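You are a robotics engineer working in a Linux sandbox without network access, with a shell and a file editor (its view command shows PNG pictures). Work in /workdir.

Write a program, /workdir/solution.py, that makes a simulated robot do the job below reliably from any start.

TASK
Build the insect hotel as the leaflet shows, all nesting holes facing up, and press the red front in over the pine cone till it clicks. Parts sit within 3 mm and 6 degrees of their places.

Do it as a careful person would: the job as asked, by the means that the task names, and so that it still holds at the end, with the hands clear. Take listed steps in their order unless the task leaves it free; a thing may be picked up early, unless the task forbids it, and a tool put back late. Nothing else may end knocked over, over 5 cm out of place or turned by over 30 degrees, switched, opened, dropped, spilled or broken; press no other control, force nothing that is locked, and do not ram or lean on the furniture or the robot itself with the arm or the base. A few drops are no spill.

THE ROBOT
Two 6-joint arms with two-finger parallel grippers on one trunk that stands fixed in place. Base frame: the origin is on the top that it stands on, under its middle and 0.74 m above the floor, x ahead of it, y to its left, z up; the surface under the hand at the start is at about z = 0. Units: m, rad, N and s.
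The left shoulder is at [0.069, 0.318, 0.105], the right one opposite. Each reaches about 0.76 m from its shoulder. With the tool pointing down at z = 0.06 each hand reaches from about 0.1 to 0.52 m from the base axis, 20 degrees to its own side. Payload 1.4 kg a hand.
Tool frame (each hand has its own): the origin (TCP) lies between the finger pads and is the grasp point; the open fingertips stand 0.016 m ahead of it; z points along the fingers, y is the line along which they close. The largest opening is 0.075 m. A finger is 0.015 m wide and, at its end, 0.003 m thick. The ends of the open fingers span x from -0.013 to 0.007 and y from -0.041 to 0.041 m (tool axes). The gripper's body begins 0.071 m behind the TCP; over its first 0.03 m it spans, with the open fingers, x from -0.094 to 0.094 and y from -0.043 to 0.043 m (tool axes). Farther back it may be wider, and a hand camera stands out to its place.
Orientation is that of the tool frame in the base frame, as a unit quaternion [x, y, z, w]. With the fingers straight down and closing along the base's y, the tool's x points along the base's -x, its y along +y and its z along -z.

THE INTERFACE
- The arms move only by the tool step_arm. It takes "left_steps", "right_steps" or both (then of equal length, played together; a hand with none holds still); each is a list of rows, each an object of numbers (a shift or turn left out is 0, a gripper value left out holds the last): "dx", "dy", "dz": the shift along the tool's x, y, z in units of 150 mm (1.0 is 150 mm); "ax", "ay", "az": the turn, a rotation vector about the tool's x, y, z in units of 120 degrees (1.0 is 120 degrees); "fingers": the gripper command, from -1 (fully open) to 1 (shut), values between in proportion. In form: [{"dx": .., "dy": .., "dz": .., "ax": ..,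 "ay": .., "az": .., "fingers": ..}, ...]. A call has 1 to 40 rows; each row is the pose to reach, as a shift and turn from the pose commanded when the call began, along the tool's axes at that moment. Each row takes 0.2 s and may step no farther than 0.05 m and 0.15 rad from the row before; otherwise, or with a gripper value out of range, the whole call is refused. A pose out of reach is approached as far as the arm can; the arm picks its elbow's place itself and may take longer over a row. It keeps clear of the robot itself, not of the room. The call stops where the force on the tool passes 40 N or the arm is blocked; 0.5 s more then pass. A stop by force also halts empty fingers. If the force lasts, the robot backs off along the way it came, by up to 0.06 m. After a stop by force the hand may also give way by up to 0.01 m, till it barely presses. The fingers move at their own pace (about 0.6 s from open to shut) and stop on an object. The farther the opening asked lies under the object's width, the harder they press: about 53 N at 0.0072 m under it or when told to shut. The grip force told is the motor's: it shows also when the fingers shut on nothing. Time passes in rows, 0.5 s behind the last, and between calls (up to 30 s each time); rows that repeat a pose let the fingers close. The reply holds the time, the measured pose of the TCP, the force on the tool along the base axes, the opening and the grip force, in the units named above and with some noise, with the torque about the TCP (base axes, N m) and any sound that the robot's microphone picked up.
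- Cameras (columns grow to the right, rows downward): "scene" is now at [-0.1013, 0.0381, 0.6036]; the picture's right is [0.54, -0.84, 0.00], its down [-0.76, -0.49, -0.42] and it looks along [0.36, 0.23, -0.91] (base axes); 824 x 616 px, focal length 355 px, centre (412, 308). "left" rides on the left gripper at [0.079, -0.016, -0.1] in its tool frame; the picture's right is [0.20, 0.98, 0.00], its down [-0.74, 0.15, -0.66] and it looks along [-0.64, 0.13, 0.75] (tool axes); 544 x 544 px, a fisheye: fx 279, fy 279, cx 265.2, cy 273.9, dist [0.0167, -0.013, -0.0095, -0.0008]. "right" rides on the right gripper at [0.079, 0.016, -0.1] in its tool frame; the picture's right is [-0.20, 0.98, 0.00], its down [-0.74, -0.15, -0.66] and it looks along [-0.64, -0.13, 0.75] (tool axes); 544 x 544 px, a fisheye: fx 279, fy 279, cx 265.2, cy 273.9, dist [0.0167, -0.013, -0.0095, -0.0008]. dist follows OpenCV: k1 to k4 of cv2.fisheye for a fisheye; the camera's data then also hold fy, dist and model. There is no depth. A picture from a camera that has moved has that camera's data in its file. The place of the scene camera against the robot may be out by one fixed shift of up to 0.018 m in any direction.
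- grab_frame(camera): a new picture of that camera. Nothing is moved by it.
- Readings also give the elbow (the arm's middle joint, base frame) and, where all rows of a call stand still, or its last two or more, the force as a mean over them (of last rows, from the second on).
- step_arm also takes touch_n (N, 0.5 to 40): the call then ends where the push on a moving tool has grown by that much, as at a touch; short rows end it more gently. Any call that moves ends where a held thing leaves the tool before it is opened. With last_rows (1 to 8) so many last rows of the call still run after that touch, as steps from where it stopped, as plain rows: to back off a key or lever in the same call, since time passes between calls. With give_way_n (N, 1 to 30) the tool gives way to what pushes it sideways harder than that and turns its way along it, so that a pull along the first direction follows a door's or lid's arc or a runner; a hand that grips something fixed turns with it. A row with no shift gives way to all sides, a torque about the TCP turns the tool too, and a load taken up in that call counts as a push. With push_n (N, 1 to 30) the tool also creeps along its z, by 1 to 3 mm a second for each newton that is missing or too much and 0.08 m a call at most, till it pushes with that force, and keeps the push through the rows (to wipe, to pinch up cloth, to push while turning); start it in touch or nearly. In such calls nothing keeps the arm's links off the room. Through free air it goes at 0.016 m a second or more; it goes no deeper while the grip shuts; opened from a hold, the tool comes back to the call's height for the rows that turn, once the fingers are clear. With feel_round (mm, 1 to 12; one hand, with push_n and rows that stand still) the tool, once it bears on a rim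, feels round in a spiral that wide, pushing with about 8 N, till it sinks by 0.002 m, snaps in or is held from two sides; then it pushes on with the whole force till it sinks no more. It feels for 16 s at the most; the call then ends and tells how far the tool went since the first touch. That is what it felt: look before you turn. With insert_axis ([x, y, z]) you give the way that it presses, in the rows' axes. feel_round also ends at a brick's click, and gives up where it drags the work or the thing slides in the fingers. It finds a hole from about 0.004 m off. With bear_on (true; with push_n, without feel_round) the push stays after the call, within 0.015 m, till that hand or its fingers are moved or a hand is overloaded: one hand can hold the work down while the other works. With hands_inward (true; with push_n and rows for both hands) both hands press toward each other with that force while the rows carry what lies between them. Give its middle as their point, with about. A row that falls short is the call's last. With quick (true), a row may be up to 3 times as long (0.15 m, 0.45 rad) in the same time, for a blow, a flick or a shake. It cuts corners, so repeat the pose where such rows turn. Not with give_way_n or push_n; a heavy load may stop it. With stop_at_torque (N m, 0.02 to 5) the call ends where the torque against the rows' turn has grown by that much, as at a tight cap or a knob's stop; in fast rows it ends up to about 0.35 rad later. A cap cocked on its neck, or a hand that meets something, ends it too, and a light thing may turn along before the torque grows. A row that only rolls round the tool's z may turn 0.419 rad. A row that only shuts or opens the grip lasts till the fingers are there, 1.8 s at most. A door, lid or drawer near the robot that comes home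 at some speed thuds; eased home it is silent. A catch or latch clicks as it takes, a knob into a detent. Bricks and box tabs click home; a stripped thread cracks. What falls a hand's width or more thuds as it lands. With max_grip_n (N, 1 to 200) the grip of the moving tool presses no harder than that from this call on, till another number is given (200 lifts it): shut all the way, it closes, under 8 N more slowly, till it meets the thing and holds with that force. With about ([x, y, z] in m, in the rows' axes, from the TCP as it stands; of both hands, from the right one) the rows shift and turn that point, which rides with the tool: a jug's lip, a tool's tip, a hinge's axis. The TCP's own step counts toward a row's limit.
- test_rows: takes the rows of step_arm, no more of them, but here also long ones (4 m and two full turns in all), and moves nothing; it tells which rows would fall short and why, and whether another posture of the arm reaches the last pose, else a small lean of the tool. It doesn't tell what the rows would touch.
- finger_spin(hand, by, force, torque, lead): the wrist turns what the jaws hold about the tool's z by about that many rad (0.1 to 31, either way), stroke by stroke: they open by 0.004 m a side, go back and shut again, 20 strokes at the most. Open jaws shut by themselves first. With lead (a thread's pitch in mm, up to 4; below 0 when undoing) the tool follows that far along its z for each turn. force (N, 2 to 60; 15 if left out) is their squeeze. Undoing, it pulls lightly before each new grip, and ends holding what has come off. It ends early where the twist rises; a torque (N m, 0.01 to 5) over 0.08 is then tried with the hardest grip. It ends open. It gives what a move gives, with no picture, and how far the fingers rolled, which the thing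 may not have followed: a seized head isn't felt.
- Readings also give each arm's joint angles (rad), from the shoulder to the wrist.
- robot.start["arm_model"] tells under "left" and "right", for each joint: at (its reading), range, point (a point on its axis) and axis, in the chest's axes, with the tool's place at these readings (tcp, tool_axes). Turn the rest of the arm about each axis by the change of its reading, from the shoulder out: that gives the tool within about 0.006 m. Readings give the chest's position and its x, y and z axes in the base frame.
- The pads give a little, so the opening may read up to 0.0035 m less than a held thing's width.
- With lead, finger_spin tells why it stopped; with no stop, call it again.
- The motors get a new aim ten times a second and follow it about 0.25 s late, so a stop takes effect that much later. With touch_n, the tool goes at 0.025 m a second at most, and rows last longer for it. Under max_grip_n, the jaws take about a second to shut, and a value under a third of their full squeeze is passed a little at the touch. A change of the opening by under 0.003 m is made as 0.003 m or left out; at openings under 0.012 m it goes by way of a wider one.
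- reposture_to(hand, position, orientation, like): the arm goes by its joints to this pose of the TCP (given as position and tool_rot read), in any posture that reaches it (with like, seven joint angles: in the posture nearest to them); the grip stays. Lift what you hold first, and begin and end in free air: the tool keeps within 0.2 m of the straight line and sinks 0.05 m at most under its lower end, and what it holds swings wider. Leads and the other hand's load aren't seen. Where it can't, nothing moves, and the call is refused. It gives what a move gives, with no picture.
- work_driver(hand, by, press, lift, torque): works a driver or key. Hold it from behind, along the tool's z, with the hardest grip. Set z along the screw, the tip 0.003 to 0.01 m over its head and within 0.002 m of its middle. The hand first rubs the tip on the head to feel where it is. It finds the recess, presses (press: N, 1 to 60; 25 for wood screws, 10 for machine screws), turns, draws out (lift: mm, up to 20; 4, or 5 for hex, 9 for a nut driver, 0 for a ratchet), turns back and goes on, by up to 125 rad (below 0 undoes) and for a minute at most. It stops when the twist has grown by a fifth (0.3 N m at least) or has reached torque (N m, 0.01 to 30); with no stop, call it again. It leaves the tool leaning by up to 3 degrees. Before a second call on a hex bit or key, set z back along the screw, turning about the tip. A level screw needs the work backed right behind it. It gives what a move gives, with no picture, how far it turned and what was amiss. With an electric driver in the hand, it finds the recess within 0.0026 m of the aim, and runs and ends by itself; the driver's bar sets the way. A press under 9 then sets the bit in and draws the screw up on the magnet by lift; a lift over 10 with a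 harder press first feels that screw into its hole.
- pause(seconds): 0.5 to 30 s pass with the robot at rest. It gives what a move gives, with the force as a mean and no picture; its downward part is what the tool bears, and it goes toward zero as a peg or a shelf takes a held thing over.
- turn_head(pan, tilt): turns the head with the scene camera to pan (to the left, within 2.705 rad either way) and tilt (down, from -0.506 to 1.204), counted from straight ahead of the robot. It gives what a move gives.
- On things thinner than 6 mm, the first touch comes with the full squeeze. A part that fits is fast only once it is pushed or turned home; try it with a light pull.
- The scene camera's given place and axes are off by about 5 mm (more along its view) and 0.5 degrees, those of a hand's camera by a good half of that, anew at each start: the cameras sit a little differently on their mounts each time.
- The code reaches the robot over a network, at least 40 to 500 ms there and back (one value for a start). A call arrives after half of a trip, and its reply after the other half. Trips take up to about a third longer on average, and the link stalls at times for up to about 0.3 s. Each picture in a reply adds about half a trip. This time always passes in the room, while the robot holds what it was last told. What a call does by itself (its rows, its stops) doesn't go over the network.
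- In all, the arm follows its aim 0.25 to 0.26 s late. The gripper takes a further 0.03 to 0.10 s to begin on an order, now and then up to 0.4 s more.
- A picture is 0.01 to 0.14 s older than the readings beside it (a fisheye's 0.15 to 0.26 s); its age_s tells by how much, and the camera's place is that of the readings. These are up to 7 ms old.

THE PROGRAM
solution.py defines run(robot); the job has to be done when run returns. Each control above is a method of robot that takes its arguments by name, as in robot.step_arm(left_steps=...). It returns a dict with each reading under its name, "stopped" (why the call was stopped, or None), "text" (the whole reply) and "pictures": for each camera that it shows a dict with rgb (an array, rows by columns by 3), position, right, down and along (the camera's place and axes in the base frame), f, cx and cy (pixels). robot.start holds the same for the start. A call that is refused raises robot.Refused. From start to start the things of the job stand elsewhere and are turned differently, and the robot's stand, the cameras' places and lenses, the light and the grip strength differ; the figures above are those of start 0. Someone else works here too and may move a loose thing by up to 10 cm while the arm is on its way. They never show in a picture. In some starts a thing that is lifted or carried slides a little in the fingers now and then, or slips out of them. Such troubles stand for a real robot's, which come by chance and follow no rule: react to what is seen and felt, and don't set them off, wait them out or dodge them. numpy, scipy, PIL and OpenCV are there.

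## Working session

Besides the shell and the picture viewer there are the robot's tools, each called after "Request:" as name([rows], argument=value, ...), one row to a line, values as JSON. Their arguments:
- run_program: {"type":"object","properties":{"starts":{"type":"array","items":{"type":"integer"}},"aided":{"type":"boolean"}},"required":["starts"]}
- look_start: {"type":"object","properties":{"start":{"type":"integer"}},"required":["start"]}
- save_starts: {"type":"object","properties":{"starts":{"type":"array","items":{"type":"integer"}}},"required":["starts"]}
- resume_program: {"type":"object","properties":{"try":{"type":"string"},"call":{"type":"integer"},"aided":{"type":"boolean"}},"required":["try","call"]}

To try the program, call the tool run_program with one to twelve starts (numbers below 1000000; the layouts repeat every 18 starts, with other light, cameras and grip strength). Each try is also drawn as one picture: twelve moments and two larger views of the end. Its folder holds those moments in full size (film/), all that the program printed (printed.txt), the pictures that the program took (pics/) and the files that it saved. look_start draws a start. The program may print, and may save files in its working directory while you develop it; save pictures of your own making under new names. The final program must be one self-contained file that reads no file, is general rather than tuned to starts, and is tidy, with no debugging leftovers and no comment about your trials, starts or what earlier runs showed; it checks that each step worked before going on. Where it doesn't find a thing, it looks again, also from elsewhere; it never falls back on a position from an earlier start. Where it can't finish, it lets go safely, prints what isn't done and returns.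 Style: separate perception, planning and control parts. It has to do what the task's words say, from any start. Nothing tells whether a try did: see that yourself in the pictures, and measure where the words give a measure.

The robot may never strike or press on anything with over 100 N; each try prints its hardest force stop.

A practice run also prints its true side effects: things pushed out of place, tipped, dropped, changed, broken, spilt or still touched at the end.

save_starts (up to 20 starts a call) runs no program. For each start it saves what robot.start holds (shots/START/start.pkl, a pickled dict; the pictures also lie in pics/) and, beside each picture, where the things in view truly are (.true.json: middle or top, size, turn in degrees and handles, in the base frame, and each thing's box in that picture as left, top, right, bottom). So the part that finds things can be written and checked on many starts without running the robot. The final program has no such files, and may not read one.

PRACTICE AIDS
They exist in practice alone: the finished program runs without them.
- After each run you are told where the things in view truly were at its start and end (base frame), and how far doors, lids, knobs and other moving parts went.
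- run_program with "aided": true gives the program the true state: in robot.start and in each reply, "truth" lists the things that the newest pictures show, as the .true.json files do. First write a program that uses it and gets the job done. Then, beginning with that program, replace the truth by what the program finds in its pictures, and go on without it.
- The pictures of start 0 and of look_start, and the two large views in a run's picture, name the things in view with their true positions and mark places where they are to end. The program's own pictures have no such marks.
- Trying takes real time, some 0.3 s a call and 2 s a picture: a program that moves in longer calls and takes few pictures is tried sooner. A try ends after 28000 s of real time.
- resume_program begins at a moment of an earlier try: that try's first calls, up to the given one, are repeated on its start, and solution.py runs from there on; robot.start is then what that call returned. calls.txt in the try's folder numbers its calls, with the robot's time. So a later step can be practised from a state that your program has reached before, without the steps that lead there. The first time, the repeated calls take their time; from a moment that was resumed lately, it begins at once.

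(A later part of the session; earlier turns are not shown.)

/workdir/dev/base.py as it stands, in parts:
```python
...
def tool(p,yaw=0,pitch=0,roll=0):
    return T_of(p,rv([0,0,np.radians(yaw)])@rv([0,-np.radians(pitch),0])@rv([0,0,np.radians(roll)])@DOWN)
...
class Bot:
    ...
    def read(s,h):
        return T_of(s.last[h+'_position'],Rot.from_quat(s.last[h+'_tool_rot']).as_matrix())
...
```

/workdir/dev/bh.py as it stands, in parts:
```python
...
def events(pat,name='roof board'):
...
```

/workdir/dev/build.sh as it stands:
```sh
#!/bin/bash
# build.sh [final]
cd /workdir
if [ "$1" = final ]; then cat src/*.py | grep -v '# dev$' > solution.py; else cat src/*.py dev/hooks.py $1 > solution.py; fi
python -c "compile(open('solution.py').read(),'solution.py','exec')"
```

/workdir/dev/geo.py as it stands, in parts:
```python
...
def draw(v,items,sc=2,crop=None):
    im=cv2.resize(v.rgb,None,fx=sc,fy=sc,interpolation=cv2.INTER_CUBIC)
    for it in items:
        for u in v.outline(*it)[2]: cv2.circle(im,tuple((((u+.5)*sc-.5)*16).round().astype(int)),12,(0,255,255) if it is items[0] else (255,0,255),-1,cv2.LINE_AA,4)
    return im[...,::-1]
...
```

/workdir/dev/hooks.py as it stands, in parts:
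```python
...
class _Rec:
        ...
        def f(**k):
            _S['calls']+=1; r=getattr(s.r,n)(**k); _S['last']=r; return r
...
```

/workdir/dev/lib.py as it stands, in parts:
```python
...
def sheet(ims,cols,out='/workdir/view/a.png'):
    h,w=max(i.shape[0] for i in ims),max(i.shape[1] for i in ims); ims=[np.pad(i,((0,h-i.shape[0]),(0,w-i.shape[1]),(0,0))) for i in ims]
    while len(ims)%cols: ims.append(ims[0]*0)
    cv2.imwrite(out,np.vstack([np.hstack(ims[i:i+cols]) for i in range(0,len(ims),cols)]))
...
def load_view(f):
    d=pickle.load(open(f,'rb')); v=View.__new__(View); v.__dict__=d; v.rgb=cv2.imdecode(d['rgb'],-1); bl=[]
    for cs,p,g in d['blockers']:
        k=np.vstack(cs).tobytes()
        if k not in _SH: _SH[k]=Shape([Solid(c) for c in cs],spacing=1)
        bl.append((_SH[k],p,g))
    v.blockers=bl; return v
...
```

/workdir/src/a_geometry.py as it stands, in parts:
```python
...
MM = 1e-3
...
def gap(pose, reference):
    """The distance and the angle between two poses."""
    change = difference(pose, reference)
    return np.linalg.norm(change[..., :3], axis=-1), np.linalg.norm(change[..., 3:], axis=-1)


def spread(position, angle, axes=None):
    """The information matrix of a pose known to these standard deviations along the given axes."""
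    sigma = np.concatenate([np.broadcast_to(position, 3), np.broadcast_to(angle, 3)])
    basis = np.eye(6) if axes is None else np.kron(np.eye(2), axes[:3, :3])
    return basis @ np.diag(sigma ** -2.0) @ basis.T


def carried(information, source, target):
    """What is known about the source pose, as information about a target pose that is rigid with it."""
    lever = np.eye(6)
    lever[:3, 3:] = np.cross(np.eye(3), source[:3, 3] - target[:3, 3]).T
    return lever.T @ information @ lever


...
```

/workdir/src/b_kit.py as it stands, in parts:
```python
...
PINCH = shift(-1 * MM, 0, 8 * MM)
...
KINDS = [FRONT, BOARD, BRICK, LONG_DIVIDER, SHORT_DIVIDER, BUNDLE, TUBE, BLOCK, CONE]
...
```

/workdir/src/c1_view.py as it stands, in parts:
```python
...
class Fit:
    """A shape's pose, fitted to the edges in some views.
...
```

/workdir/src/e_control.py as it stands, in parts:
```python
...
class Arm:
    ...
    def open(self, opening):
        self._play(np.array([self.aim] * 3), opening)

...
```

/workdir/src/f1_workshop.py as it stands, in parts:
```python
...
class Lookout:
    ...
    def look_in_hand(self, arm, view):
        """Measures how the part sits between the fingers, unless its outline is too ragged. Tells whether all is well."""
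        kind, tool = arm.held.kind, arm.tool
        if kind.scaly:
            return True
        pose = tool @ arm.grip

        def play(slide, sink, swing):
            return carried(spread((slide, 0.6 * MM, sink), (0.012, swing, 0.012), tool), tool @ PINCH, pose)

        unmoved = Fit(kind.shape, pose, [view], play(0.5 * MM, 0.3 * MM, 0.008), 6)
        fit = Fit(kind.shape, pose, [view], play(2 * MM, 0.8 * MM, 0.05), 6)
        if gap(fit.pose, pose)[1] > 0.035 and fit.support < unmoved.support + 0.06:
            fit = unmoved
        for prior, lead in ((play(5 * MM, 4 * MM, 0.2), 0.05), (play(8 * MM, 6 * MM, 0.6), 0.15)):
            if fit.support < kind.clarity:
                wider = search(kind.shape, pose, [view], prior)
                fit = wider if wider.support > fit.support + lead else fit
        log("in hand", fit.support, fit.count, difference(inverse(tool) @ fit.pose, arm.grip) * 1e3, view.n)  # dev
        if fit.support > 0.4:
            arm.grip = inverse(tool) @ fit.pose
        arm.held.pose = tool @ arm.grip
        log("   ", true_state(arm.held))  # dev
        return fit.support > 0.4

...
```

```bash
cd /workdir; cat src/d2_planner.py; sed -n 70,200p src/e_control.py
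```

```text
def way_up(tools):
    """The direction nearest to straight up in which open fingers come off what lies between them."""
    closing = tools[..., :3, 1]
    return unit([0, 0, 1] - closing * closing[..., 2:])


def hovering(tools, corners):
    """The tool poses, drawn back along their way up till the fingertips are clear of a part with these corners."""
    up = way_up(tools)[..., None, :]
    height = np.sum(corners * up, axis=-1).max(axis=-1) - np.sum(apply(tools, FINGERTIPS) * up, axis=-1).min(axis=-1)
    drawn = tools.copy()
    drawn[..., :3, 3] += up[..., 0, :] * (height[..., None] + 12 * MM)
    return drawn


SCOOPS = np.array([np.eye(4)] + [shift(0, 12 * MM * side, 10 * MM) @ turn(0, -25 * DEG * side)
                                 @ shift(0, -40 * MM * side, -16 * MM) for side in SIDES])


def lower_finger(tools):
    """The side (1 or -1) of the finger that is right under the other one, or 0."""
    return -(tools[..., 2, 1] / 0.9).astype(int)


def scooping(tools):
    """The tool poses for grasps that may be level, at the edge of a board that lies on its key.

    There the hand slants and opens fully, so that its lower finger goes under the edge and tips the board up.
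    """
    return tools @ SCOOPS[lower_finger(tools)]


def drawn_back(tools):
    """Where scooping tools start to slide along the ground."""
    drawn = tools.copy()
    drawn[..., :2, 3] -= 16 * MM * tools[..., :2, 2]
    return drawn


class Leg:
    """One carry: the arm takes the thing with `grasp` (the tool in the thing's axes), opened to `opening`.

    It brings it to the pose `station` on the table, or else into its seat; either turned by `symmetry`.
    """

    def __init__(self, thing, arm, grasp, width, opening, station, symmetry):
        self.thing, self.arm, self.grasp, self.width, self.opening = thing, arm, grasp, width, opening
        self.station, self.symmetry = station, symmetry


class Planner:
    """Chooses part, arm and grasp, by way of stations on the table where no one grasp does it all.

    Its cost tables have the axes arm, pose, symmetry and grasp.
    """

    CLEARANCES, RELEASE, ELBOW_ROOM, REGRASP = (18 * MM, 8 * MM), 6 * MM, 0.16, 2.5

    def __init__(self, scene, arms, obstacles, kind):
        self.scene, self.arms, self.obstacles, self.kind = scene, arms, obstacles, kind

    def _costs(self, arm, poses, tools, openings, obstacles, seat=None):
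        """What it costs the arm to hold the part in each pose with that tool pose, and to open the fingers there."""
        way = [tools, hovering(tools, apply(poses, self.kind.shape.corners))]
        if seat:
            way += [self.scene.hotel @ step @ inverse(poses[0]) @ tools for step in (seat.above, seat.way[-1])]
        postures = np.array([arm.model.angles(step, 2) for step in way])
        margin, ease = arm.kinematics.margin(postures).min(axis=0), leeway(arm, postures).min(axis=0)
        frames = arm.model.frames(np.nan_to_num(postures[0]))
        drop = np.maximum(-headroom(frames, openings, obstacles), 0)
        if seat and seat.hand is not None:
            drop = np.where(gap(tools, self.scene.hotel @ seat.hand)[1] < 3 * DEG, 0.0, 1.0)
        crowding = np.clip((-headroom(frames, openings, obstacles, True) - drop) / (10 * MM), 0, 1)
        costs = np.maximum(1 - ease / 0.25, 0) ** 2 + np.maximum(0.04 - ease, 0) / 0.025 + 6 * (ease < 0)
        costs += drop / (15 * MM if seat else 0.6 * MM) + 0.5 * crowding
        costs += 1 + tools[:, 2, 2] + 3 * np.abs(tools[:, 2, 1])
        if seat and self.kind is FRONT:
            costs += np.linalg.norm(frames[:, 3:5, :2, 3] - tools[:, None, :2, 3], axis=2).sum(axis=1) / 0.1
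        if seat and self.kind in (BOARD, BLOCK):
            costs += 1.5 * self.REGRASP * (tools[:, 2, 2] > -np.cos(36 * DEG))
        for setback in arm.setbacks:
            distance = np.linalg.norm(tools[:, :2, 3] - setback[:2, 3], axis=1)
            costs += 3 * np.exp(-(distance / 0.025) ** 2 - (gap(tools, setback)[1] / 0.35) ** 2)
        return np.where((margin > 0.04) & (ease > -0.12) & (drop <= (seat.drop if seat else 3 * MM)), costs, np.inf)

    def _table(self, poses, clearance, without=None, seat=None):
        """The costs of all grasps of the part in these poses, with the fingers opened by so much."""
        kind = self.kind
        tools = poses[:, None, None] @ (kind.symmetries[:, None] @ kind.grasps)
        costs = np.full((len(self.arms), *tools.shape[:3]), np.inf)
        scoops = (lower_finger(tools) != 0) & kind.at_thin_edge & (without is not None)
        tools[scoops] = scooping(tools[scoops])
        for arm, table in zip(self.arms, costs):
            chosen = np.argwhere((tools[..., 2, 2] < -0.3) & (scoops | (np.abs(tools[..., 2, 1]) < (0.75 if without else 0.55))))
            chosen = chosen[arm.kinematics.margin(arm.kinematics.angles(tools[tuple(chosen.T)])) > -0.03]
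            obstacles = self.obstacles(arm, without)
            for first in range(0, len(chosen), 1000):
                index = pose, _, grasp = tuple(chosen[first:first + 1000].T)
                openings = np.where(scoops[index], FULL_OPENING, np.minimum(kind.widths[grasp] + clearance, FULL_OPENING))
                table[index] = self._costs(arm, poses[pose], tools[index], openings, obstacles, seat)
            index = np.nonzero(scoops & np.isfinite(table))
            if len(index[0]):
                at_start = self._costs(arm, poses[index[0]], drawn_back(tools[index]), FULL_OPENING, obstacles)
                table[index] = np.maximum(table[index], at_start)
        return costs

    def _stations(self, without=None):
        """Poses in which the part can be put down on free and even ground."""
        kind, obstacles = self.kind, Obstacles(self.scene.bodies(without))
        places = apply(self.scene.jig, grid((-0.2, 0.2), (-0.545, 0.5), 0.015))
        places[:, 2] = self.scene.ground(places)
        reach = np.min([np.linalg.norm(places[:, :2] - arm.kinematics.base[:2], axis=1) for arm in self.arms], axis=0)
        places = places[(reach > 0.17) & (reach < 0.42) & (places[:, 2] < (MAT_TOP + 1) * MM)]
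        stations = []
        for rest in kind.rests:
            turns = len(kind.symmetries) if rest is UPRIGHT else 1
            for yaw in np.arange(0, 360 / turns, 30) * DEG:
                pose = shift(z=-apply(rest, kind.shape.corners)[:, 2].min()) @ turn(2, yaw) @ rest
                footprint = places[:, None] + apply(pose, kind.inside) * 1.15
                free = places[(obstacles.height(footprint, 3).max(axis=1) < places[:, 2] + 2 * MM)
                              & (np.abs(self.scene.off_the_mat(footprint)).min(axis=1) > 10 * MM)
                              & (np.ptp(self.scene.ground(footprint), axis=1) == 0)]
                if len(free):
                    middle = np.linalg.norm(free - [0.2, 0, 0], axis=1).argmin()
                    stations += [make_pose(place) @ pose for place in free[spread_out(free, middle, 40 if turns > 2 else 14)]]
        return np.reshape(stations, (-1, 4, 4))

    def _best_leg(self, things, targets, stations):
        """The cheapest leg and its cost, given the cost table of the places to go to: the seat, then the stations."""
        best, least = None, np.inf
        onward = targets.min(axis=(1, 2))[:, None, None] + self.kind.grasp_costs
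        for thing, (narrow, clearance) in itertools.product(things, enumerate(self.CLEARANCES)):
            costs = self._table(thing.pose[None], clearance, thing) + onward + 0.7 * narrow + thing.troubles
            if costs.min() < least:
                least = costs.min()
                arm, _, symmetry, grasp = np.unravel_index(costs.argmin(), costs.shape)
                target, turned = np.unravel_index(targets[arm, ..., grasp].argmin(), targets.shape[1:3])
                symmetry, width = self.kind.symmetries[symmetry], self.kind.widths[grasp]
                best = Leg(thing, self.arms[arm], symmetry @ self.kind.grasps[grasp], width, min(width + clearance, FULL_OPENING),
                           stations[target - 1] if target else None, self.kind.symmetries[turned] @ inverse(symmetry))
        return best, least

    def toward(self, seat, things):
        """The first leg of the best way to get one of these things into the seat, or None."""
        only = things[0] if len(things) == 1 else None
        targets = into_seat = self._table((self.scene.hotel @ seat.pose)[None], self.RELEASE, only, seat)
        leg, cost = self._best_leg(things, into_seat, None)
        if cost > self.REGRASP + 1:
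            stations = self._stations()
            at_stations = self._table(stations, self.CLEARANCES[0])
            for _ in range(4):
                onward = at_stations + targets.min(axis=(1, 2))[:, None, None] + self.kind.grasp_costs
                targets = np.hstack([into_seat, at_stations + onward.min(axis=(0, 2, 3))[:, None, None] + self.REGRASP])
            leg, cost = self._best_leg(things, targets, stations)
        log("plan", self.kind.name, cost, into_seat.min(axis=(1, 2, 3)))  # dev
        return leg

    def aside(self, thing, place):
        """A leg that only takes this part well away from a place, or None."""
        stations = self._stations()
        stations = stations[np.linalg.norm(stations[:, :3, 3] - place, axis=1) > self.ELBOW_ROOM]
        costs = self._table(np.array([thing.pose, *stations]), self.CLEARANCES[0])
        costs[:, 0] = np.inf
        costs[:, 1:] += self.REGRASP * (1 - stations[:, 2, 2, None, None])
        return self._best_leg([thing], costs, stations)[0]

    def refuge(self, arm):
        """A station at which the arm can put down what it holds, or None."""
        poses = (self._stations(arm.held)[:, None] @ self.kind.symmetries).reshape(-1, 4, 4)
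        poses = poses[(poses @ inverse(arm.grip))[:, 2, 2] < -0.3]
        opening = min(arm.opening + self.CLEARANCES[0], FULL_OPENING)
        costs = self._costs(arm, poses, poses @ inverse(arm.grip), opening, self.obstacles(arm, arm.held))
        return poses[costs.argmin()] if np.isfinite(costs).any() else None
                return False
        return True

    def confirm_aim(self):
        """After a stop the commanded pose is only roughly known: sets it anew. For free air only."""
        if not self.aim_is_known:
            pose = self.kinematics.tool(self.aim)
            with contextlib.suppress(self.robot.Refused):
                self.reply = self.robot.reposture_to(
                    hand=self.hand, position=pose[:3, 3].tolist(), like=self.reply[self.hand + "_joint angles"],
                    orientation=Rotation.from_matrix(pose[:3, :3]).as_quat().tolist())
                self.aim_is_known = True

    def exertion(self, angles, point, force):
        """How far beyond these angles the soft joints must be commanded to exert the force at the point."""
        return self.kinematics.torques(angles, point, force) / self.STIFFNESS

    def _sag(self, angles):
        if not self.held:
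            return np.zeros(6)
        return self.exertion(angles, (self.kinematics.tool(angles) @ self.grip)[:3, 3], [0, 0, self.held.kind.weight])

    def swing(self, postures, opening=None):
        """Goes from posture to posture, easing in and out at each; briskly if the hand is empty."""
        self.trim, self.drag = np.zeros(6), np.zeros(6)
        rows = [self.aim]
        for posture in postures:
            start, end = rows[-1], posture + self._sag(posture)
            tools = self.kinematics.tool(np.linspace(start, end, 21))
            distance, angle = gap(tools[1:], tools[:-1])
            count = 2 + int(20 * np.pi / 2 * max(distance.max() / (0.024 if self.held else 0.045), angle.max() / 0.14))
            rows += [start + (end - start) * (1 - np.cos(np.pi * (row + 1) / count)) / 2 for row in range(count)]
        return self._play(np.array(rows[1:] + rows[-1:]), opening)

    def glide(self, tools, pace=3 * MM, opening=None):
        """Takes the tool slowly along straight lines through these true poses, by `pace` a row.

        Each joint is commanded ahead by as much as its friction holds it back.
        """
        postures = [self.aim - self.trim - self._sag(self.aim) - self.FRICTION * self.drag]
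        for tool in tools:
            if self.kinematics.margin(self.model.angles(tool)) < -0.02:
                raise Mishap("a pose is out of reach")
            start = self.model.tool(postures[-1])
            distance, angle = gap(tool, start)
            count = 1 + int(max(distance, 0.08 * angle) / pace)
            postures += list(self.model.angles(nudged(start, np.outer(np.arange(1, count + 1) / count, difference(tool, start)))))
        rows = []
        for before, posture in zip(postures, postures[1:]):
            self.drag = np.clip(self.drag + (posture - before) / 0.003, -1, 1)
            rows.append(posture + self.trim + self._sag(posture) + self.FRICTION * self.drag)
        return self._play(np.array(rows + rows[-1:]), opening)

    def settle(self, tool, point, tolerance=2 * MM):
        """Corrects the command until a point (in the tool's axes) is within tolerance of where this pose puts it."""
        wanted = self.model.angles(tool)
        for _ in range(3):
            if np.linalg.norm(apply(self.tool, point) - apply(tool, point)) < tolerance:
                return
            correction = np.clip(0.6 * (wanted - self.angles), -0.02, 0.02)
            self.trim = self.trim + correction
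            self._play(np.array([self.aim + correction] * 2))

    def relax(self):
        """Commands the arm to where it is, so that it presses on nothing."""
        self.swing([self.angles])

    def open(self, opening):
        self._play(np.array([self.aim] * 3), opening)

    def shut(self, squeeze=200):
        self._play(np.array([self.aim] * 4), 0.0, max_grip_n=squeeze)
        self.span = self.opening

    def bear_down(self, angles, point, forces):
        """From these angles pushes the point (in the tool's axes) with each force in turn, without leaning the tool."""
        point = apply(self.kinematics.tool(angles), point)
        rows = [self.aim]
        for force in forces:
            end = angles + self.exertion(angles, point, force)
            rows += list(np.linspace(rows[-1], end, 2 + int(np.abs(end - rows[-1]).max() / 0.025))[1:])
        return self._play(np.array(rows[1:] + rows[-1:]))
```

```bash
cd /workdir; cat > dev/t10.py <<'EOF'
exec(open('/workdir/dev/bh.py').read().split("if __name__")[0])
ims=[]
for k in KINDS:
  if k.scaly: continue
  for l in events('02[59]_*',k.name):
    for e in l['ev']:
        if np.linalg.norm(e['ch'][3:])<33: continue
        v=load_view(e['f']); tool=[b[1] for b in v.blockers if abs(b[2]-1.5*MM)<1e-6][0]; pose=tool@e['before']
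        play=lambda slide,sink,swing: carried(spread((slide, 0.6 * MM, sink), (0.012, swing, 0.012), tool), tool @ PINCH, pose)
        u=Fit(k.shape,pose,[v],play(.5*MM,.3*MM,.008),6); f=Fit(k.shape,pose,[v],play(2*MM,.8*MM,.05),6)
        t=gap(f.pose,pose)[1]>.035 and f.support<u.support+.06
        print(k.name,l['run'][-10:],e['n'],'%.2f %.2f %.0f'%(u.support,f.support,gap(f.pose,pose)[1]*1e3),'logged',e['s'],e['ch'].round(),'TRIG' if t else '')
        if t: ims.append(draw(v,[(k.shape,u.pose),(k.shape,f.pose)],1.2)[150:550,130:530])
sheet(ims[:16],4)
EOF
python dev/t10.py
```

```text
red front 25_start78 142 0.58 0.87 36 logged 0.868 [ 3. -1. -5. 28. 11. 19.] 
red front 29_start88 151 0.85 0.85 40 logged 0.849 [  0.  -0.   1. -14. -18. -32.] TRIG
roof board 25_start72 147 0.51 0.52 82 logged 0.516 [ 1.  0.  1. -2. 80. -8.] TRIG
roof board 25_start72 150 0.60 0.62 42 logged 0.624 [ -2.   0.  -0.   3. -39.  -1.] TRIG
roof board 25_start73 171 0.47 0.50 95 logged 0.504 [ -2.  -0.  -1.  -8. -92.   4.] TRIG
roof board 25_start73 172 0.38 0.44 110 logged 0.747 [  -8.    1.   -6.   19. -416.  -12.] 
roof board 25_start76 193 0.43 0.53 90 logged 0.534 [ 4.  0. -2.  3. 92. -0.] 
roof board 25_start76 194 0.44 0.49 35 logged 0.518 [ 4.  0. -0. -2. 46. 13.] 
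roof board 29_start90 138 0.55 0.59 54 logged 0.592 [ 1. -0.  1. -3. 54. -6.] TRIG
roof board 29_start90 139 0.60 0.61 44 logged 0.617 [ -2.  -0.  -0.   9. -39.   6.] TRIG
roof board 29_start90 141 0.60 0.78 114 logged 0.776 [  -2.    0.   -2.   -3. -114.    2.] 
nesting brick 29_start83 94 0.05 0.05 6 logged 0.911 [  2.  -0.   3.   4. -63.   2.] 
nesting brick 29_start87 89 0.14 0.13 5 logged 0.798 [-1. -0. -1. 10. 32. -3.] 
long divider 29_start89 34 0.58 0.63 37 logged 0.629 [ 0. -0.  2.  3. 37.  2.] TRIG
bamboo tube 25_start74 108 0.42 0.84 170 logged 0.872 [-1. -0. -2. -4. 58.  6.] 
bamboo tube 29_start82 173 0.66 0.72 48 logged 0.722 [ 1. -0. -0.  1. 48. -1.] 
bamboo tube 29_start82 178 0.45 0.72 103 logged 0.731 [ 3.  0. -1. -9. 63. -3.] 
bamboo tube 29_start82 179 0.46 0.47 20 logged 0.898 [ -2.  -0.  -0.   5. -56.   2.] 
bamboo tube 29_start82 285 0.89 0.92 35 logged 0.92 [ 0.  0. -0.  2. 35. -1.] 
bamboo tube 29_start82 298 0.40 0.65 90 logged 0.813 [ -1.  -0.  -0.   7. -34.   4.] 
bamboo tube 29_start90 47 0.32 0.33 18 logged 0.919 [-2. -0. -0. 11. 50. -3.] 
drilled block 29_start91 99 0.29 0.46 137 logged 0.74 [ 3. -0.  4.  5. 72. -2.] 
```

```bash
cd /workdir; sed -i 's/if gap(fit.pose, pose)\[1\] > 0.035 and/if gap(fit.pose, pose)[1] > 0.045 and/' src/f1_workshop.py; bash dev/build.sh; cp -r src bak/src_run030; timeout 550 python dev/mock.py 0 2>&1 | tail -3
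```

```text
mock 0 calls 457 cpu 144 bad [(13, 3)] mishaps 0 hits 3
```

Request:
run_program(starts=[92,93,94,95,96,97,98,99,100,101])

```text
start 92: the program ran to its end; ended at 1340 s after 469 calls; force stops 0; side effects: none; picture: runs/030_start92/film.png
truly, at the start (base frame, m): short divider middle [0.4, -0.145, 0.038], turned 0.0 degrees; long divider middle [0.4, -0.205, 0.038], turned 0.0 degrees; bamboo tube middle [0.257, 0.412, 0.046], turned 51.0 degrees; bamboo tube middle [0.189, 0.415, 0.034], turned -8.0 degrees; bamboo tube middle [0.174, 0.2, 0.034], turned 145.0 degrees; bamboo tube middle [0.173, 0.28, 0.034], turned 15.0 degrees; bamboo tube middle [0.489, 0.289, 0.046], turned 45.0 degrees; bamboo tube middle [0.305, 0.31, 0.046], turned 160.0 degrees; bamboo tube middle [0.401, 0.256, 0.046], turned 26.0 degrees; bamboo tube middle [0.305, 0.19, 0.046], turned -100.0 degrees; drilled block middle [0.163, -0.123, 0.034], turned 162.0 degrees; drilled block middle [0.162, -0.026, 0.034], turned 11.0 degrees; drilled block middle [0.188, -0.197, 0.034], turned -26.0 degrees; nesting brick middle [0.218, -0.398, 0.042], turned 86.0 degrees; reed bundle middle [0.379, 0.158, 0.046], turned -77.0 degrees; pine cone middle [0.458, 0.195, 0.033], turned -90.0 degrees
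truly, at the end (base frame, m): short divider middle [0.294, 0.02, 0.046], turned 0.0 degrees; long divider middle [0.294, 0.02, 0.046], turned 90.0 degrees; bamboo tube middle [0.276, 0.06, 0.054], turned -33.0 degrees; bamboo tube middle [0.252, 0.087, 0.054], turned 7.0 degrees; bamboo tube middle [0.311, -0.046, 0.054], turned 33.0 degrees; bamboo tube middle [0.337, -0.047, 0.054], turned 60.0 degrees; bamboo tube middle [0.252, 0.063, 0.054], turned -63.0 degrees; bamboo tube middle [0.251, 0.036, 0.054], turned 124.0 degrees; bamboo tube middle [0.276, 0.086, 0.054], turned -40.0 degrees; bamboo tube middle [0.278, 0.036, 0.054], turned 169.0 degrees; drilled block middle [0.264, -0.047, 0.054], turned 90.0 degrees; drilled block middle [0.265, 0.003, 0.054], turned 90.0 degrees; drilled block middle [0.264, -0.023, 0.054], turned 90.0 degrees; nesting brick middle [0.325, 0.062, 0.054], turned -90.0 degrees; reed bundle middle [0.323, -0.009, 0.054], turned -60.0 degrees; roof board middle [0.401, -0.034, 0.053], turned -135.0 degrees

start 93: the program ran to its end; ended at 1207 s after 469 calls; force stops 0; side effects: none; picture: runs/030_start93/film.png
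truly, at the start (base frame, m): short divider middle [0.4, -0.145, 0.038], turned 0.0 degrees; long divider middle [0.4, -0.205, 0.038], turned 0.0 degrees; bamboo tube middle [0.164, 0.316, 0.034], turned -5.0 degrees; bamboo tube middle [0.193, 0.013, 0.034], turned -16.0 degrees; bamboo tube middle [0.173, 0.107, 0.034], turned -147.0 degrees; bamboo tube middle [0.375, 0.435, 0.034], turned 80.0 degrees; bamboo tube middle [0.332, 0.417, 0.046], turned -77.0 degrees; bamboo tube middle [0.339, 0.249, 0.046], turned -88.0 degrees; bamboo tube middle [0.305, 0.19, 0.046], turned -100.0 degrees; drilled block middle [0.269, -0.129, 0.046], turned -5.0 degrees; drilled block middle [0.175, -0.068, 0.034], turned -159.0 degrees; drilled block middle [0.172, -0.143, 0.034], turned -96.0 degrees; nesting brick middle [0.215, -0.27, 0.046], turned 56.0 degrees; reed bundle middle [0.385, 0.19, 0.046], turned -90.0 degrees; pine cone middle [0.469, 0.187, 0.033], turned 16.0 degrees; roof board middle [0.4, -0.274, 0.052], turned 0.0 degrees
truly, at the end (base frame, m): short divider middle [0.295, 0.02, 0.046], turned 0.0 degrees; long divider middle [0.295, 0.02, 0.046], turned 90.0 degrees; bamboo tube middle [0.312, -0.045, 0.054], turned -14.0 degrees; bamboo tube middle [0.336, -0.047, 0.054], turned -10.0 degrees; bamboo tube middle [0.279, 0.087, 0.054], turned -120.0 degrees; bamboo tube middle [0.253, 0.087, 0.054], turned -25.0 degrees; bamboo tube middle [0.278, 0.063, 0.054], turned 55.0 degrees; bamboo tube middle [0.253, 0.063, 0.054], turned -170.0 degrees; bamboo tube middle [0.253, 0.037, 0.054], turned -6.0 degrees; bamboo tube middle [0.278, 0.037, 0.054], turned -57.0 degrees; drilled block middle [0.265, -0.023, 0.054], turned 90.0 degrees; drilled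 block middle [0.265, -0.047, 0.054], turned -90.0 degrees; drilled block middle [0.265, 0.002, 0.054], turned -89.0 degrees; nesting brick middle [0.325, 0.062, 0.054], turned 90.0 degrees; reed bundle middle [0.323, -0.008, 0.054], turned -91.0 degrees; roof board middle [0.403, 0.073, 0.053], turned -45.0 degrees

start 94: the program ran to its end; ended at 1255 s after 496 calls; force stops 0; side effects: none; picture: runs/030_start94/film.png
truly, at the start (base frame, m): short divider middle [0.4, -0.045, 0.038], turned 0.0 degrees; long divider middle [0.4, -0.105, 0.038], turned 0.0 degrees; bamboo tube middle [0.197, 0.483, 0.034], turned -164.0 degrees; bamboo tube middle [0.15, 0.121, 0.034], turned 101.0 degrees; bamboo tube middle [0.188, 0.211, 0.034], turned 52.0 degrees; bamboo tube middle [0.488, 0.388, 0.046], turned -5.0 degrees; bamboo tube middle [0.404, 0.563, 0.012], turned 0.0 degrees; bamboo tube middle [0.357, 0.378, 0.046], turned 179.0 degrees; bamboo tube middle [0.305, 0.29, 0.046], turned -100.0 degrees; drilled block middle [0.168, -0.11, 0.034], turned 103.0 degrees; drilled block middle [0.18, 0.062, 0.039], turned 110.0 degrees; drilled block middle [0.257, -0.115, 0.046], turned -10.0 degrees; nesting brick middle [0.181, -0.223, 0.041], turned -10.0 degrees; reed bundle middle [0.376, 0.267, 0.046], turned 29.0 degrees; pine cone middle [0.458, 0.295, 0.033], turned -90.0 degrees; roof board middle [0.4, -0.174, 0.052], turned 0.0 degrees
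truly, at the end (base frame, m): short divider middle [0.295, 0.121, 0.046], turned 0.0 degrees; long divider middle [0.295, 0.121, 0.046], turned 90.0 degrees; bamboo tube middle [0.252, 0.138, 0.054], turned -159.0 degrees; bamboo tube middle [0.312, 0.057, 0.054], turned -58.0 degrees; bamboo tube middle [0.277, 0.188, 0.054], turned -138.0 degrees; bamboo tube middle [0.276, 0.164, 0.054], turned -21.0 degrees; bamboo tube middle [0.277, 0.138, 0.054], turned -76.0 degrees; bamboo tube middle [0.336, 0.054, 0.054], turned -56.0 degrees; bamboo tube middle [0.253, 0.187, 0.054], turned 142.0 degrees; bamboo tube middle [0.252, 0.164, 0.054], turned 143.0 degrees; drilled block middle [0.265, 0.078, 0.054], turned 90.0 degrees; drilled block middle [0.265, 0.054, 0.054], turned -90.0 degrees; drilled block middle [0.265, 0.103, 0.054], turned 90.0 degrees; nesting brick middle [0.324, 0.163, 0.054], turned 90.0 degrees; reed bundle middle [0.325, 0.093, 0.054], turned 20.0 degrees; roof board middle [0.401, 0.175, 0.053], turned -45.0 degrees

start 95: the program ran to its end; ended at 2380 s after 851 calls; force stops 0; side effects: none; picture: runs/030_start95/film.png
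truly, at the start (base frame, m): short divider middle [0.4, -0.145, 0.038], turned 0.0 degrees; long divider middle [0.4, -0.205, 0.038], turned 0.0 degrees; bamboo tube middle [0.165, 0.315, 0.012], turned -90.0 degrees; bamboo tube middle [0.15, 0.097, 0.034], turned -106.0 degrees; bamboo tube middle [0.173, 0.153, 0.012], turned 91.0 degrees; bamboo tube middle [0.301, 0.463, 0.012], turned -179.0 degrees; bamboo tube middle [0.305, 0.31, 0.046], turned 160.0 degrees; bamboo tube middle [0.305, 0.25, 0.046], turned -150.0 degrees; bamboo tube middle [0.305, 0.19, 0.046], turned -100.0 degrees; drilled block middle [0.166, -0.027, 0.034], turned 60.0 degrees; drilled block middle [0.165, -0.207, 0.025], turned 93.0 degrees; drilled block middle [0.145, 0.044, 0.034], turned 104.0 degrees; nesting brick middle [0.243, -0.44, 0.025], turned 11.0 degrees; reed bundle middle [0.375, 0.199, 0.046], turned -172.0 degrees; pine cone middle [0.458, 0.195, 0.033], turned -90.0 degrees; roof board middle [0.4, -0.274, 0.052], turned 0.0 degrees
truly, at the end (base frame, m): short divider middle [0.295, 0.021, 0.046], turned 0.0 degrees; long divider middle [0.294, 0.021, 0.046], turned 90.0 degrees; bamboo tube middle [0.252, 0.064, 0.054], turned -125.0 degrees; bamboo tube middle [0.335, -0.046, 0.054], turned -169.0 degrees; bamboo tube middle [0.276, 0.088, 0.054], turned 146.0 degrees; bamboo tube middle [0.311, -0.041, 0.054], turned 33.0 degrees; bamboo tube middle [0.275, 0.064, 0.054], turned 3.0 degrees; bamboo tube middle [0.252, 0.087, 0.054], turned -122.0 degrees; bamboo tube middle [0.253, 0.04, 0.054], turned -60.0 degrees; bamboo tube middle [0.278, 0.038, 0.054], turned 172.0 degrees; drilled block middle [0.264, -0.045, 0.054], turned 90.0 degrees; drilled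 block middle [0.265, 0.003, 0.054], turned -90.0 degrees; drilled block middle [0.265, -0.021, 0.054], turned 91.0 degrees; nesting brick middle [0.324, 0.062, 0.054], turned -90.0 degrees; reed bundle middle [0.324, -0.008, 0.054], turned 144.0 degrees; roof board middle [0.232, -0.202, 0.02], turned -59.0 degrees
Stopped: no roof board is to be found within reach. Not put in: roof board.

start 96: the program ran to its end; ended at 1394 s after 535 calls; force stops 0; side effects: none; picture: runs/030_start96/film.png
truly, at the start (base frame, m): short divider middle [0.4, -0.345, 0.038], turned 0.0 degrees; long divider middle [0.4, -0.405, 0.038], turned 0.0 degrees; bamboo tube middle [0.166, 0.201, 0.012], turned 91.0 degrees; bamboo tube middle [0.193, 0.147, 0.034], turned 140.0 degrees; bamboo tube middle [0.172, 0.067, 0.012], turned -86.0 degrees; bamboo tube middle [0.145, -0.079, 0.034], turned 90.0 degrees; bamboo tube middle [0.298, 0.218, 0.046], turned 97.0 degrees; bamboo tube middle [0.393, 0.123, 0.046], turned -161.0 degrees; bamboo tube middle [0.403, 0.071, 0.046], turned 84.0 degrees; bamboo tube middle [0.305, -0.01, 0.046], turned -100.0 degrees; drilled block middle [0.278, -0.381, 0.046], turned 52.0 degrees; drilled block middle [0.165, -0.46, 0.034], turned 33.0 degrees; drilled block middle [0.189, -0.169, 0.034], turned -170.0 degrees; nesting brick middle [0.217, -0.575, 0.046], turned 168.0 degrees; reed bundle middle [0.387, 0.003, 0.046], turned 82.0 degrees; pine cone middle [0.461, 0.019, 0.033], turned 91.0 degrees
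truly, at the end (base frame, m): short divider middle [0.295, -0.181, 0.046], turned -1.0 degrees; long divider middle [0.295, -0.181, 0.046], turned 89.0 degrees; bamboo tube middle [0.334, -0.248, 0.054], turned -154.0 degrees; bamboo tube middle [0.278, -0.164, 0.054], turned 90.0 degrees; bamboo tube middle [0.311, -0.246, 0.054], turned 117.0 degrees; bamboo tube middle [0.279, -0.115, 0.054], turned 37.0 degrees; bamboo tube middle [0.277, -0.138, 0.054], turned 150.0 degrees; bamboo tube middle [0.253, -0.14, 0.054], turned 102.0 degrees; bamboo tube middle [0.252, -0.163, 0.054], turned 52.0 degrees; bamboo tube middle [0.255, -0.114, 0.054], turned -76.0 degrees; drilled block middle [0.265, -0.198, 0.054], turned 90.0 degrees; drilled block middle [0.264, -0.223, 0.054], turned -90.0 degrees; drilled block middle [0.264, -0.247, 0.054], turned 89.0 degrees; nesting brick middle [0.325, -0.139, 0.054], turned -90.0 degrees; reed bundle middle [0.326, -0.21, 0.054], turned 6.0 degrees; roof board middle [0.403, -0.128, 0.053], turned -46.0 degrees

start 97: the program ran to its end; ended at 1788 s after 642 calls; force stops 0; side effects: none; picture: runs/030_start97/film.png
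truly, at the start (base frame, m): short divider middle [0.4, 0.055, 0.038], turned 0.0 degrees; long divider middle [0.4, -0.005, 0.038], turned 0.0 degrees; bamboo tube middle [0.245, 0.57, 0.046], turned -90.0 degrees; bamboo tube middle [0.189, 0.577, 0.034], turned 83.0 degrees; bamboo tube middle [0.212, 0.361, 0.046], turned -50.0 degrees; bamboo tube middle [0.158, 0.432, 0.034], turned 146.0 degrees; bamboo tube middle [0.277, 0.664, 0.012], turned -177.0 degrees; bamboo tube middle [0.536, 0.557, 0.012], turned -90.0 degrees; bamboo tube middle [0.288, 0.344, 0.046], turned 21.0 degrees; bamboo tube middle [0.305, 0.39, 0.046], turned -100.0 degrees; drilled block middle [0.154, 0.213, 0.034], turned 153.0 degrees; drilled block middle [0.248, 0.057, 0.046], turned -111.0 degrees; drilled block middle [0.161, 0.077, 0.034], turned 140.0 degrees; nesting brick middle [0.174, -0.08, 0.04], turned -132.0 degrees; reed bundle middle [0.373, 0.364, 0.046], turned -122.0 degrees; pine cone middle [0.458, 0.395, 0.033], turned -90.0 degrees
truly, at the end (base frame, m): short divider middle [0.294, 0.22, 0.046], turned 0.0 degrees; long divider middle [0.294, 0.219, 0.046], turned -90.0 degrees; bamboo tube middle [0.276, 0.236, 0.054], turned -158.0 degrees; bamboo tube middle [0.251, 0.286, 0.054], turned 11.0 degrees; bamboo tube middle [0.251, 0.261, 0.054], turned 170.0 degrees; bamboo tube middle [0.275, 0.261, 0.054], turned 122.0 degrees; bamboo tube middle [0.31, 0.158, 0.054], turned 139.0 degrees; bamboo tube middle [0.334, 0.153, 0.054], turned -85.0 degrees; bamboo tube middle [0.251, 0.236, 0.054], turned -69.0 degrees; bamboo tube middle [0.276, 0.286, 0.054], turned -172.0 degrees; drilled block middle [0.264, 0.202, 0.054], turned 90.0 degrees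; drilled block middle [0.264, 0.176, 0.054], turned -90.0 degrees; drilled block middle [0.264, 0.152, 0.054], turned -90.0 degrees; nesting brick middle [0.323, 0.261, 0.054], turned -91.0 degrees; reed bundle middle [0.323, 0.191, 0.054], turned 136.0 degrees; roof board middle [0.401, 0.273, 0.053], turned -45.0 degrees

start 98: the program ran to its end; ended at 1584 s after 565 calls; force stops 0; side effects: none; picture: runs/030_start98/film.png
truly, at the start (base frame, m): short divider middle [0.4, -0.045, 0.038], turned 0.0 degrees; long divider middle [0.4, -0.105, 0.038], turned 0.0 degrees; bamboo tube middle [0.145, 0.446, 0.034], turned 9.0 degrees; bamboo tube middle [0.224, 0.508, 0.046], turned 1.0 degrees; bamboo tube middle [0.162, 0.235, 0.012], turned -92.0 degrees; bamboo tube middle [0.286, 0.504, 0.046], turned -15.0 degrees; bamboo tube middle [0.375, 0.518, 0.046], turned 165.0 degrees; bamboo tube middle [0.305, 0.35, 0.046], turned -150.0 degrees; bamboo tube middle [0.305, 0.29, 0.046], turned -100.0 degrees; drilled block middle [0.17, 0.115, 0.034], turned -149.0 degrees; drilled block middle [0.16, 0.017, 0.034], turned -15.0 degrees; drilled block middle [0.179, -0.06, 0.034], turned -33.0 degrees; nesting brick middle [0.257, -0.178, 0.046], turned -94.0 degrees; reed bundle middle [0.385, 0.29, 0.046], turned -90.0 degrees; pine cone middle [0.477, 0.309, 0.033], turned 56.0 degrees; roof board middle [0.4, -0.174, 0.052], turned 0.0 degrees
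truly, at the end (base frame, m): short divider middle [0.294, 0.12, 0.046], turned 0.0 degrees; long divider middle [0.294, 0.12, 0.046], turned 90.0 degrees; bamboo tube middle [0.311, 0.055, 0.054], turned -79.0 degrees; bamboo tube middle [0.277, 0.186, 0.054], turned -25.0 degrees; bamboo tube middle [0.251, 0.163, 0.054], turned 52.0 degrees; bamboo tube middle [0.334, 0.052, 0.054], turned 108.0 degrees; bamboo tube middle [0.251, 0.187, 0.054], turned -76.0 degrees; bamboo tube middle [0.276, 0.163, 0.054], turned 142.0 degrees; bamboo tube middle [0.252, 0.137, 0.054], turned -156.0 degrees; bamboo tube middle [0.277, 0.137, 0.054], turned -133.0 degrees; drilled block middle [0.264, 0.053, 0.054], turned -90.0 degrees; drilled block middle [0.265, 0.101, 0.054], turned -90.0 degrees; drilled block middle [0.265, 0.077, 0.054], turned -90.0 degrees; nesting brick middle [0.324, 0.162, 0.054], turned -90.0 degrees; reed bundle middle [0.324, 0.091, 0.054], turned -146.0 degrees; roof board middle [0.401, 0.066, 0.053], turned -135.0 degrees

start 99: the program ran to its end; ended at 1337 s after 531 calls; force stops 0; side effects: none; picture: runs/030_start99/film.png
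truly, at the start (base frame, m): short divider middle [0.4, -0.145, 0.038], turned 0.0 degrees; long divider middle [0.4, -0.205, 0.038], turned 0.0 degrees; bamboo tube middle [0.162, 0.331, 0.034], turned -35.0 degrees; bamboo tube middle [0.184, 0.417, 0.034], turned 123.0 degrees; bamboo tube middle [0.181, 0.127, 0.034], turned 43.0 degrees; bamboo tube middle [0.15, 0.051, 0.034], turned -150.0 degrees; bamboo tube middle [0.337, 0.417, 0.046], turned -172.0 degrees; bamboo tube middle [0.34, 0.323, 0.046], turned -129.0 degrees; bamboo tube middle [0.305, 0.25, 0.046], turned -150.0 degrees; bamboo tube middle [0.305, 0.19, 0.046], turned -100.0 degrees; drilled block middle [0.156, 0.197, 0.012], turned 98.0 degrees; drilled block middle [0.173, -0.258, 0.034], turned 57.0 degrees; drilled block middle [0.182, -0.06, 0.034], turned 7.0 degrees; nesting brick middle [0.213, -0.377, 0.046], turned 161.0 degrees; reed bundle middle [0.369, 0.157, 0.046], turned -38.0 degrees; pine cone middle [0.458, 0.195, 0.033], turned -90.0 degrees
truly, at the end (base frame, m): short divider middle [0.295, 0.02, 0.046], turned 0.0 degrees; long divider middle [0.294, 0.019, 0.046], turned 90.0 degrees; bamboo tube middle [0.337, -0.048, 0.054], turned -33.0 degrees; bamboo tube middle [0.311, -0.048, 0.054], turned 38.0 degrees; bamboo tube middle [0.276, 0.061, 0.054], turned 38.0 degrees; bamboo tube middle [0.252, 0.087, 0.054], turned 5.0 degrees; bamboo tube middle [0.253, 0.037, 0.054], turned -92.0 degrees; bamboo tube middle [0.278, 0.086, 0.054], turned 111.0 degrees; bamboo tube middle [0.253, 0.063, 0.054], turned 75.0 degrees; bamboo tube middle [0.278, 0.036, 0.054], turned -74.0 degrees; drilled block middle [0.265, 0.001, 0.054], turned -90.0 degrees; drilled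 block middle [0.264, -0.023, 0.054], turned -90.0 degrees; drilled block middle [0.264, -0.047, 0.054], turned 90.0 degrees; nesting brick middle [0.325, 0.061, 0.054], turned 89.0 degrees; reed bundle middle [0.324, -0.009, 0.054], turned 4.0 degrees; roof board middle [0.402, -0.035, 0.053], turned -135.0 degrees

start 100: the program ran to its end; ended at 1586 s after 590 calls; force stops 0; side effects: none; picture: runs/030_start100/film.png
truly, at the start (base frame, m): short divider middle [0.4, -0.245, 0.038], turned 0.0 degrees; long divider middle [0.4, -0.305, 0.038], turned 0.0 degrees; bamboo tube middle [0.189, 0.237, 0.034], turned -43.0 degrees; bamboo tube middle [0.17, 0.286, 0.012], turned -88.0 degrees; bamboo tube middle [0.149, 0.051, 0.034], turned 94.0 degrees; bamboo tube middle [0.195, 0.156, 0.034], turned 73.0 degrees; bamboo tube middle [0.305, 0.27, 0.046], turned 110.0 degrees; bamboo tube middle [0.292, 0.369, 0.012], turned -179.0 degrees; bamboo tube middle [0.305, 0.15, 0.046], turned -150.0 degrees; bamboo tube middle [0.305, 0.09, 0.046], turned -100.0 degrees; drilled block middle [0.282, -0.214, 0.046], turned 8.0 degrees; drilled block middle [0.158, -0.1, 0.034], turned 2.0 degrees; drilled block middle [0.19, -0.205, 0.034], turned 163.0 degrees; nesting brick middle [0.168, -0.439, 0.039], turned -121.0 degrees; reed bundle middle [0.385, 0.09, 0.046], turned -90.0 degrees; pine cone middle [0.468, 0.055, 0.033], turned 19.0 degrees
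truly, at the end (base frame, m): short divider middle [0.294, -0.08, 0.046], turned 0.0 degrees; long divider middle [0.294, -0.08, 0.046], turned 90.0 degrees; bamboo tube middle [0.276, -0.038, 0.054], turned -178.0 degrees; bamboo tube middle [0.336, -0.147, 0.054], turned 124.0 degrees; bamboo tube middle [0.277, -0.013, 0.054], turned 76.0 degrees; bamboo tube middle [0.277, -0.063, 0.054], turned 22.0 degrees; bamboo tube middle [0.252, -0.037, 0.054], turned 48.0 degrees; bamboo tube middle [0.312, -0.147, 0.054], turned 104.0 degrees; bamboo tube middle [0.252, -0.013, 0.054], turned 179.0 degrees; bamboo tube middle [0.252, -0.064, 0.054], turned -118.0 degrees; drilled block middle [0.264, -0.099, 0.054], turned 90.0 degrees; drilled block middle [0.264, -0.123, 0.054], turned 90.0 degrees; drilled block middle [0.264, -0.147, 0.054], turned -90.0 degrees; nesting brick middle [0.324, -0.038, 0.054], turned 90.0 degrees; reed bundle middle [0.323, -0.109, 0.054], turned -90.0 degrees; roof board middle [0.401, -0.027, 0.053], turned -45.0 degrees

start 101: the program ran to its end; ended at 1868 s after 643 calls; force stops 0; side effects: none; picture: runs/030_start101/film.png
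truly, at the start (base frame, m): short divider middle [0.4, -0.045, 0.038], turned 0.0 degrees; long divider middle [0.4, -0.105, 0.038], turned 0.0 degrees; bamboo tube middle [0.161, 0.442, 0.012], turned -89.0 degrees; bamboo tube middle [0.171, 0.555, 0.012], turned 49.0 degrees; bamboo tube middle [0.161, 0.35, 0.012], turned 90.0 degrees; bamboo tube middle [0.163, 0.018, 0.034], turned 27.0 degrees; bamboo tube middle [0.522, 0.385, 0.023], turned 94.0 degrees; bamboo tube middle [0.305, 0.41, 0.046], turned 160.0 degrees; bamboo tube middle [0.342, 0.352, 0.046], turned -156.0 degrees; bamboo tube middle [0.307, 0.249, 0.046], turned 72.0 degrees; drilled block middle [0.148, -0.075, 0.034], turned 176.0 degrees; drilled block middle [0.167, -0.162, 0.034], turned 93.0 degrees; drilled block middle [0.284, -0.159, 0.046], turned -135.0 degrees; nesting brick middle [0.217, -0.258, 0.046], turned 7.0 degrees; reed bundle middle [0.385, 0.29, 0.046], turned -90.0 degrees; pine cone middle [0.458, 0.295, 0.033], turned -90.0 degrees
truly, at the end (base frame, m): short divider middle [0.294, 0.12, 0.046], turned 0.0 degrees; long divider middle [0.294, 0.12, 0.046], turned 90.0 degrees; bamboo tube middle [0.275, 0.163, 0.054], turned 87.0 degrees; bamboo tube middle [0.251, 0.161, 0.054], turned 140.0 degrees; bamboo tube middle [0.334, 0.053, 0.054], turned -80.0 degrees; bamboo tube middle [0.277, 0.137, 0.054], turned 149.0 degrees; bamboo tube middle [0.311, 0.056, 0.054], turned -126.0 degrees; bamboo tube middle [0.251, 0.137, 0.054], turned 102.0 degrees; bamboo tube middle [0.251, 0.187, 0.054], turned -64.0 degrees; bamboo tube middle [0.275, 0.187, 0.054], turned 79.0 degrees; drilled block middle [0.264, 0.053, 0.054], turned -90.0 degrees; drilled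 block middle [0.264, 0.101, 0.054], turned 90.0 degrees; drilled block middle [0.265, 0.077, 0.054], turned -90.0 degrees; nesting brick middle [0.324, 0.162, 0.054], turned -90.0 degrees; reed bundle middle [0.324, 0.092, 0.054], turned -157.0 degrees; roof board middle [0.401, 0.173, 0.053], turned -45.0 degrees
Not sure that it sits in its place: a bamboo tube.
```

```bash
cd /workdir; python dev/final.py 030; for s in 92 93 94 95 96 97 98 99 100 101; do echo "== $s"; grep -E "MISHAP|MISPL|GIVEN|  !" runs/030_start$s/log.txt | cut -c1-150 | grep -v "heard: snap" | head -24; done
```

```text
== 92
== 93
== 94
== 95
 282  993   ! right 40 stopped: stopped in row 7 (right hand): the held thing left the tool; the commanded pose is now the measured one
 282  993 MISHAP the right arm was stopped on its way
 308 1069   ! right 40 stopped: stopped in row 33 (right hand): the held thing left the tool; the commanded pose is now the measured one heard: thud
 308 1069 MISHAP the right arm was stopped on its way
 399 1358   ! right 40 stopped: stopped in row 40 (right hand): the held thing left the tool; the commanded pose is now the measured one
 399 1358 MISHAP the right arm was stopped on its way
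 530 1784   ! left 25 stopped: stopped in row 8 (left hand): the held thing left the tool; the commanded pose is now the measured one
 530 1784 MISHAP the left arm was stopped on its way
 606 2006   ! left 6 stopped: stopped in row 6 (left hand): the held thing left the tool; the commanded pose is now the measured one
 607 2006 MISHAP the bamboo tube slipped out of the fingers
 718 2313 MISHAP a part isn't where it was
 738 2371   ! right 40 stopped: stopped in row 5 (right hand): the held thing left the tool; the commanded pose is now the measured one
 738 2371 MISHAP the right arm was stopped on its way
 804 2561 MISHAP no plan for roof board
 827 2632 MISHAP no plan for roof board
 850 2700 MISHAP no plan for roof board
 850 2700 GIVEN UP no roof board is to be found within reach
== 96
== 97
 224  823   ! left 13 stopped: stopped in row 7 (left hand): the held thing left the tool; the commanded pose is now the measured one
 224  823 MISHAP the left arm was stopped on its way
 280  992   ! left 35 stopped: stopped in row 6 (left hand): the held thing left the tool; the commanded pose is now the measured one
 280  992 MISHAP the left arm was stopped on its way
 598 2136   ! left 6 stopped: stopped in row 6 (left hand): the held thing left the tool; the commanded pose is now the measured one
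 599 2139 MISHAP the roof board slipped out of the fingers
== 98
 377 1424 MISHAP the fingers have no room in the hotel
 424 1569 MISHAP the fingers didn't close on the pine cone
== 99
 248  890   ! left 23 stopped: stopped in row 22 (left hand): the arm was blocked (arm near the robot's body); the commanded pose is now the measured 
 248  890 MISHAP the left arm was stopped on its way
== 100
== 101
 495 1782 MISHAP a part isn't where it was
 642 2175 MISPLACED bamboo tube
```

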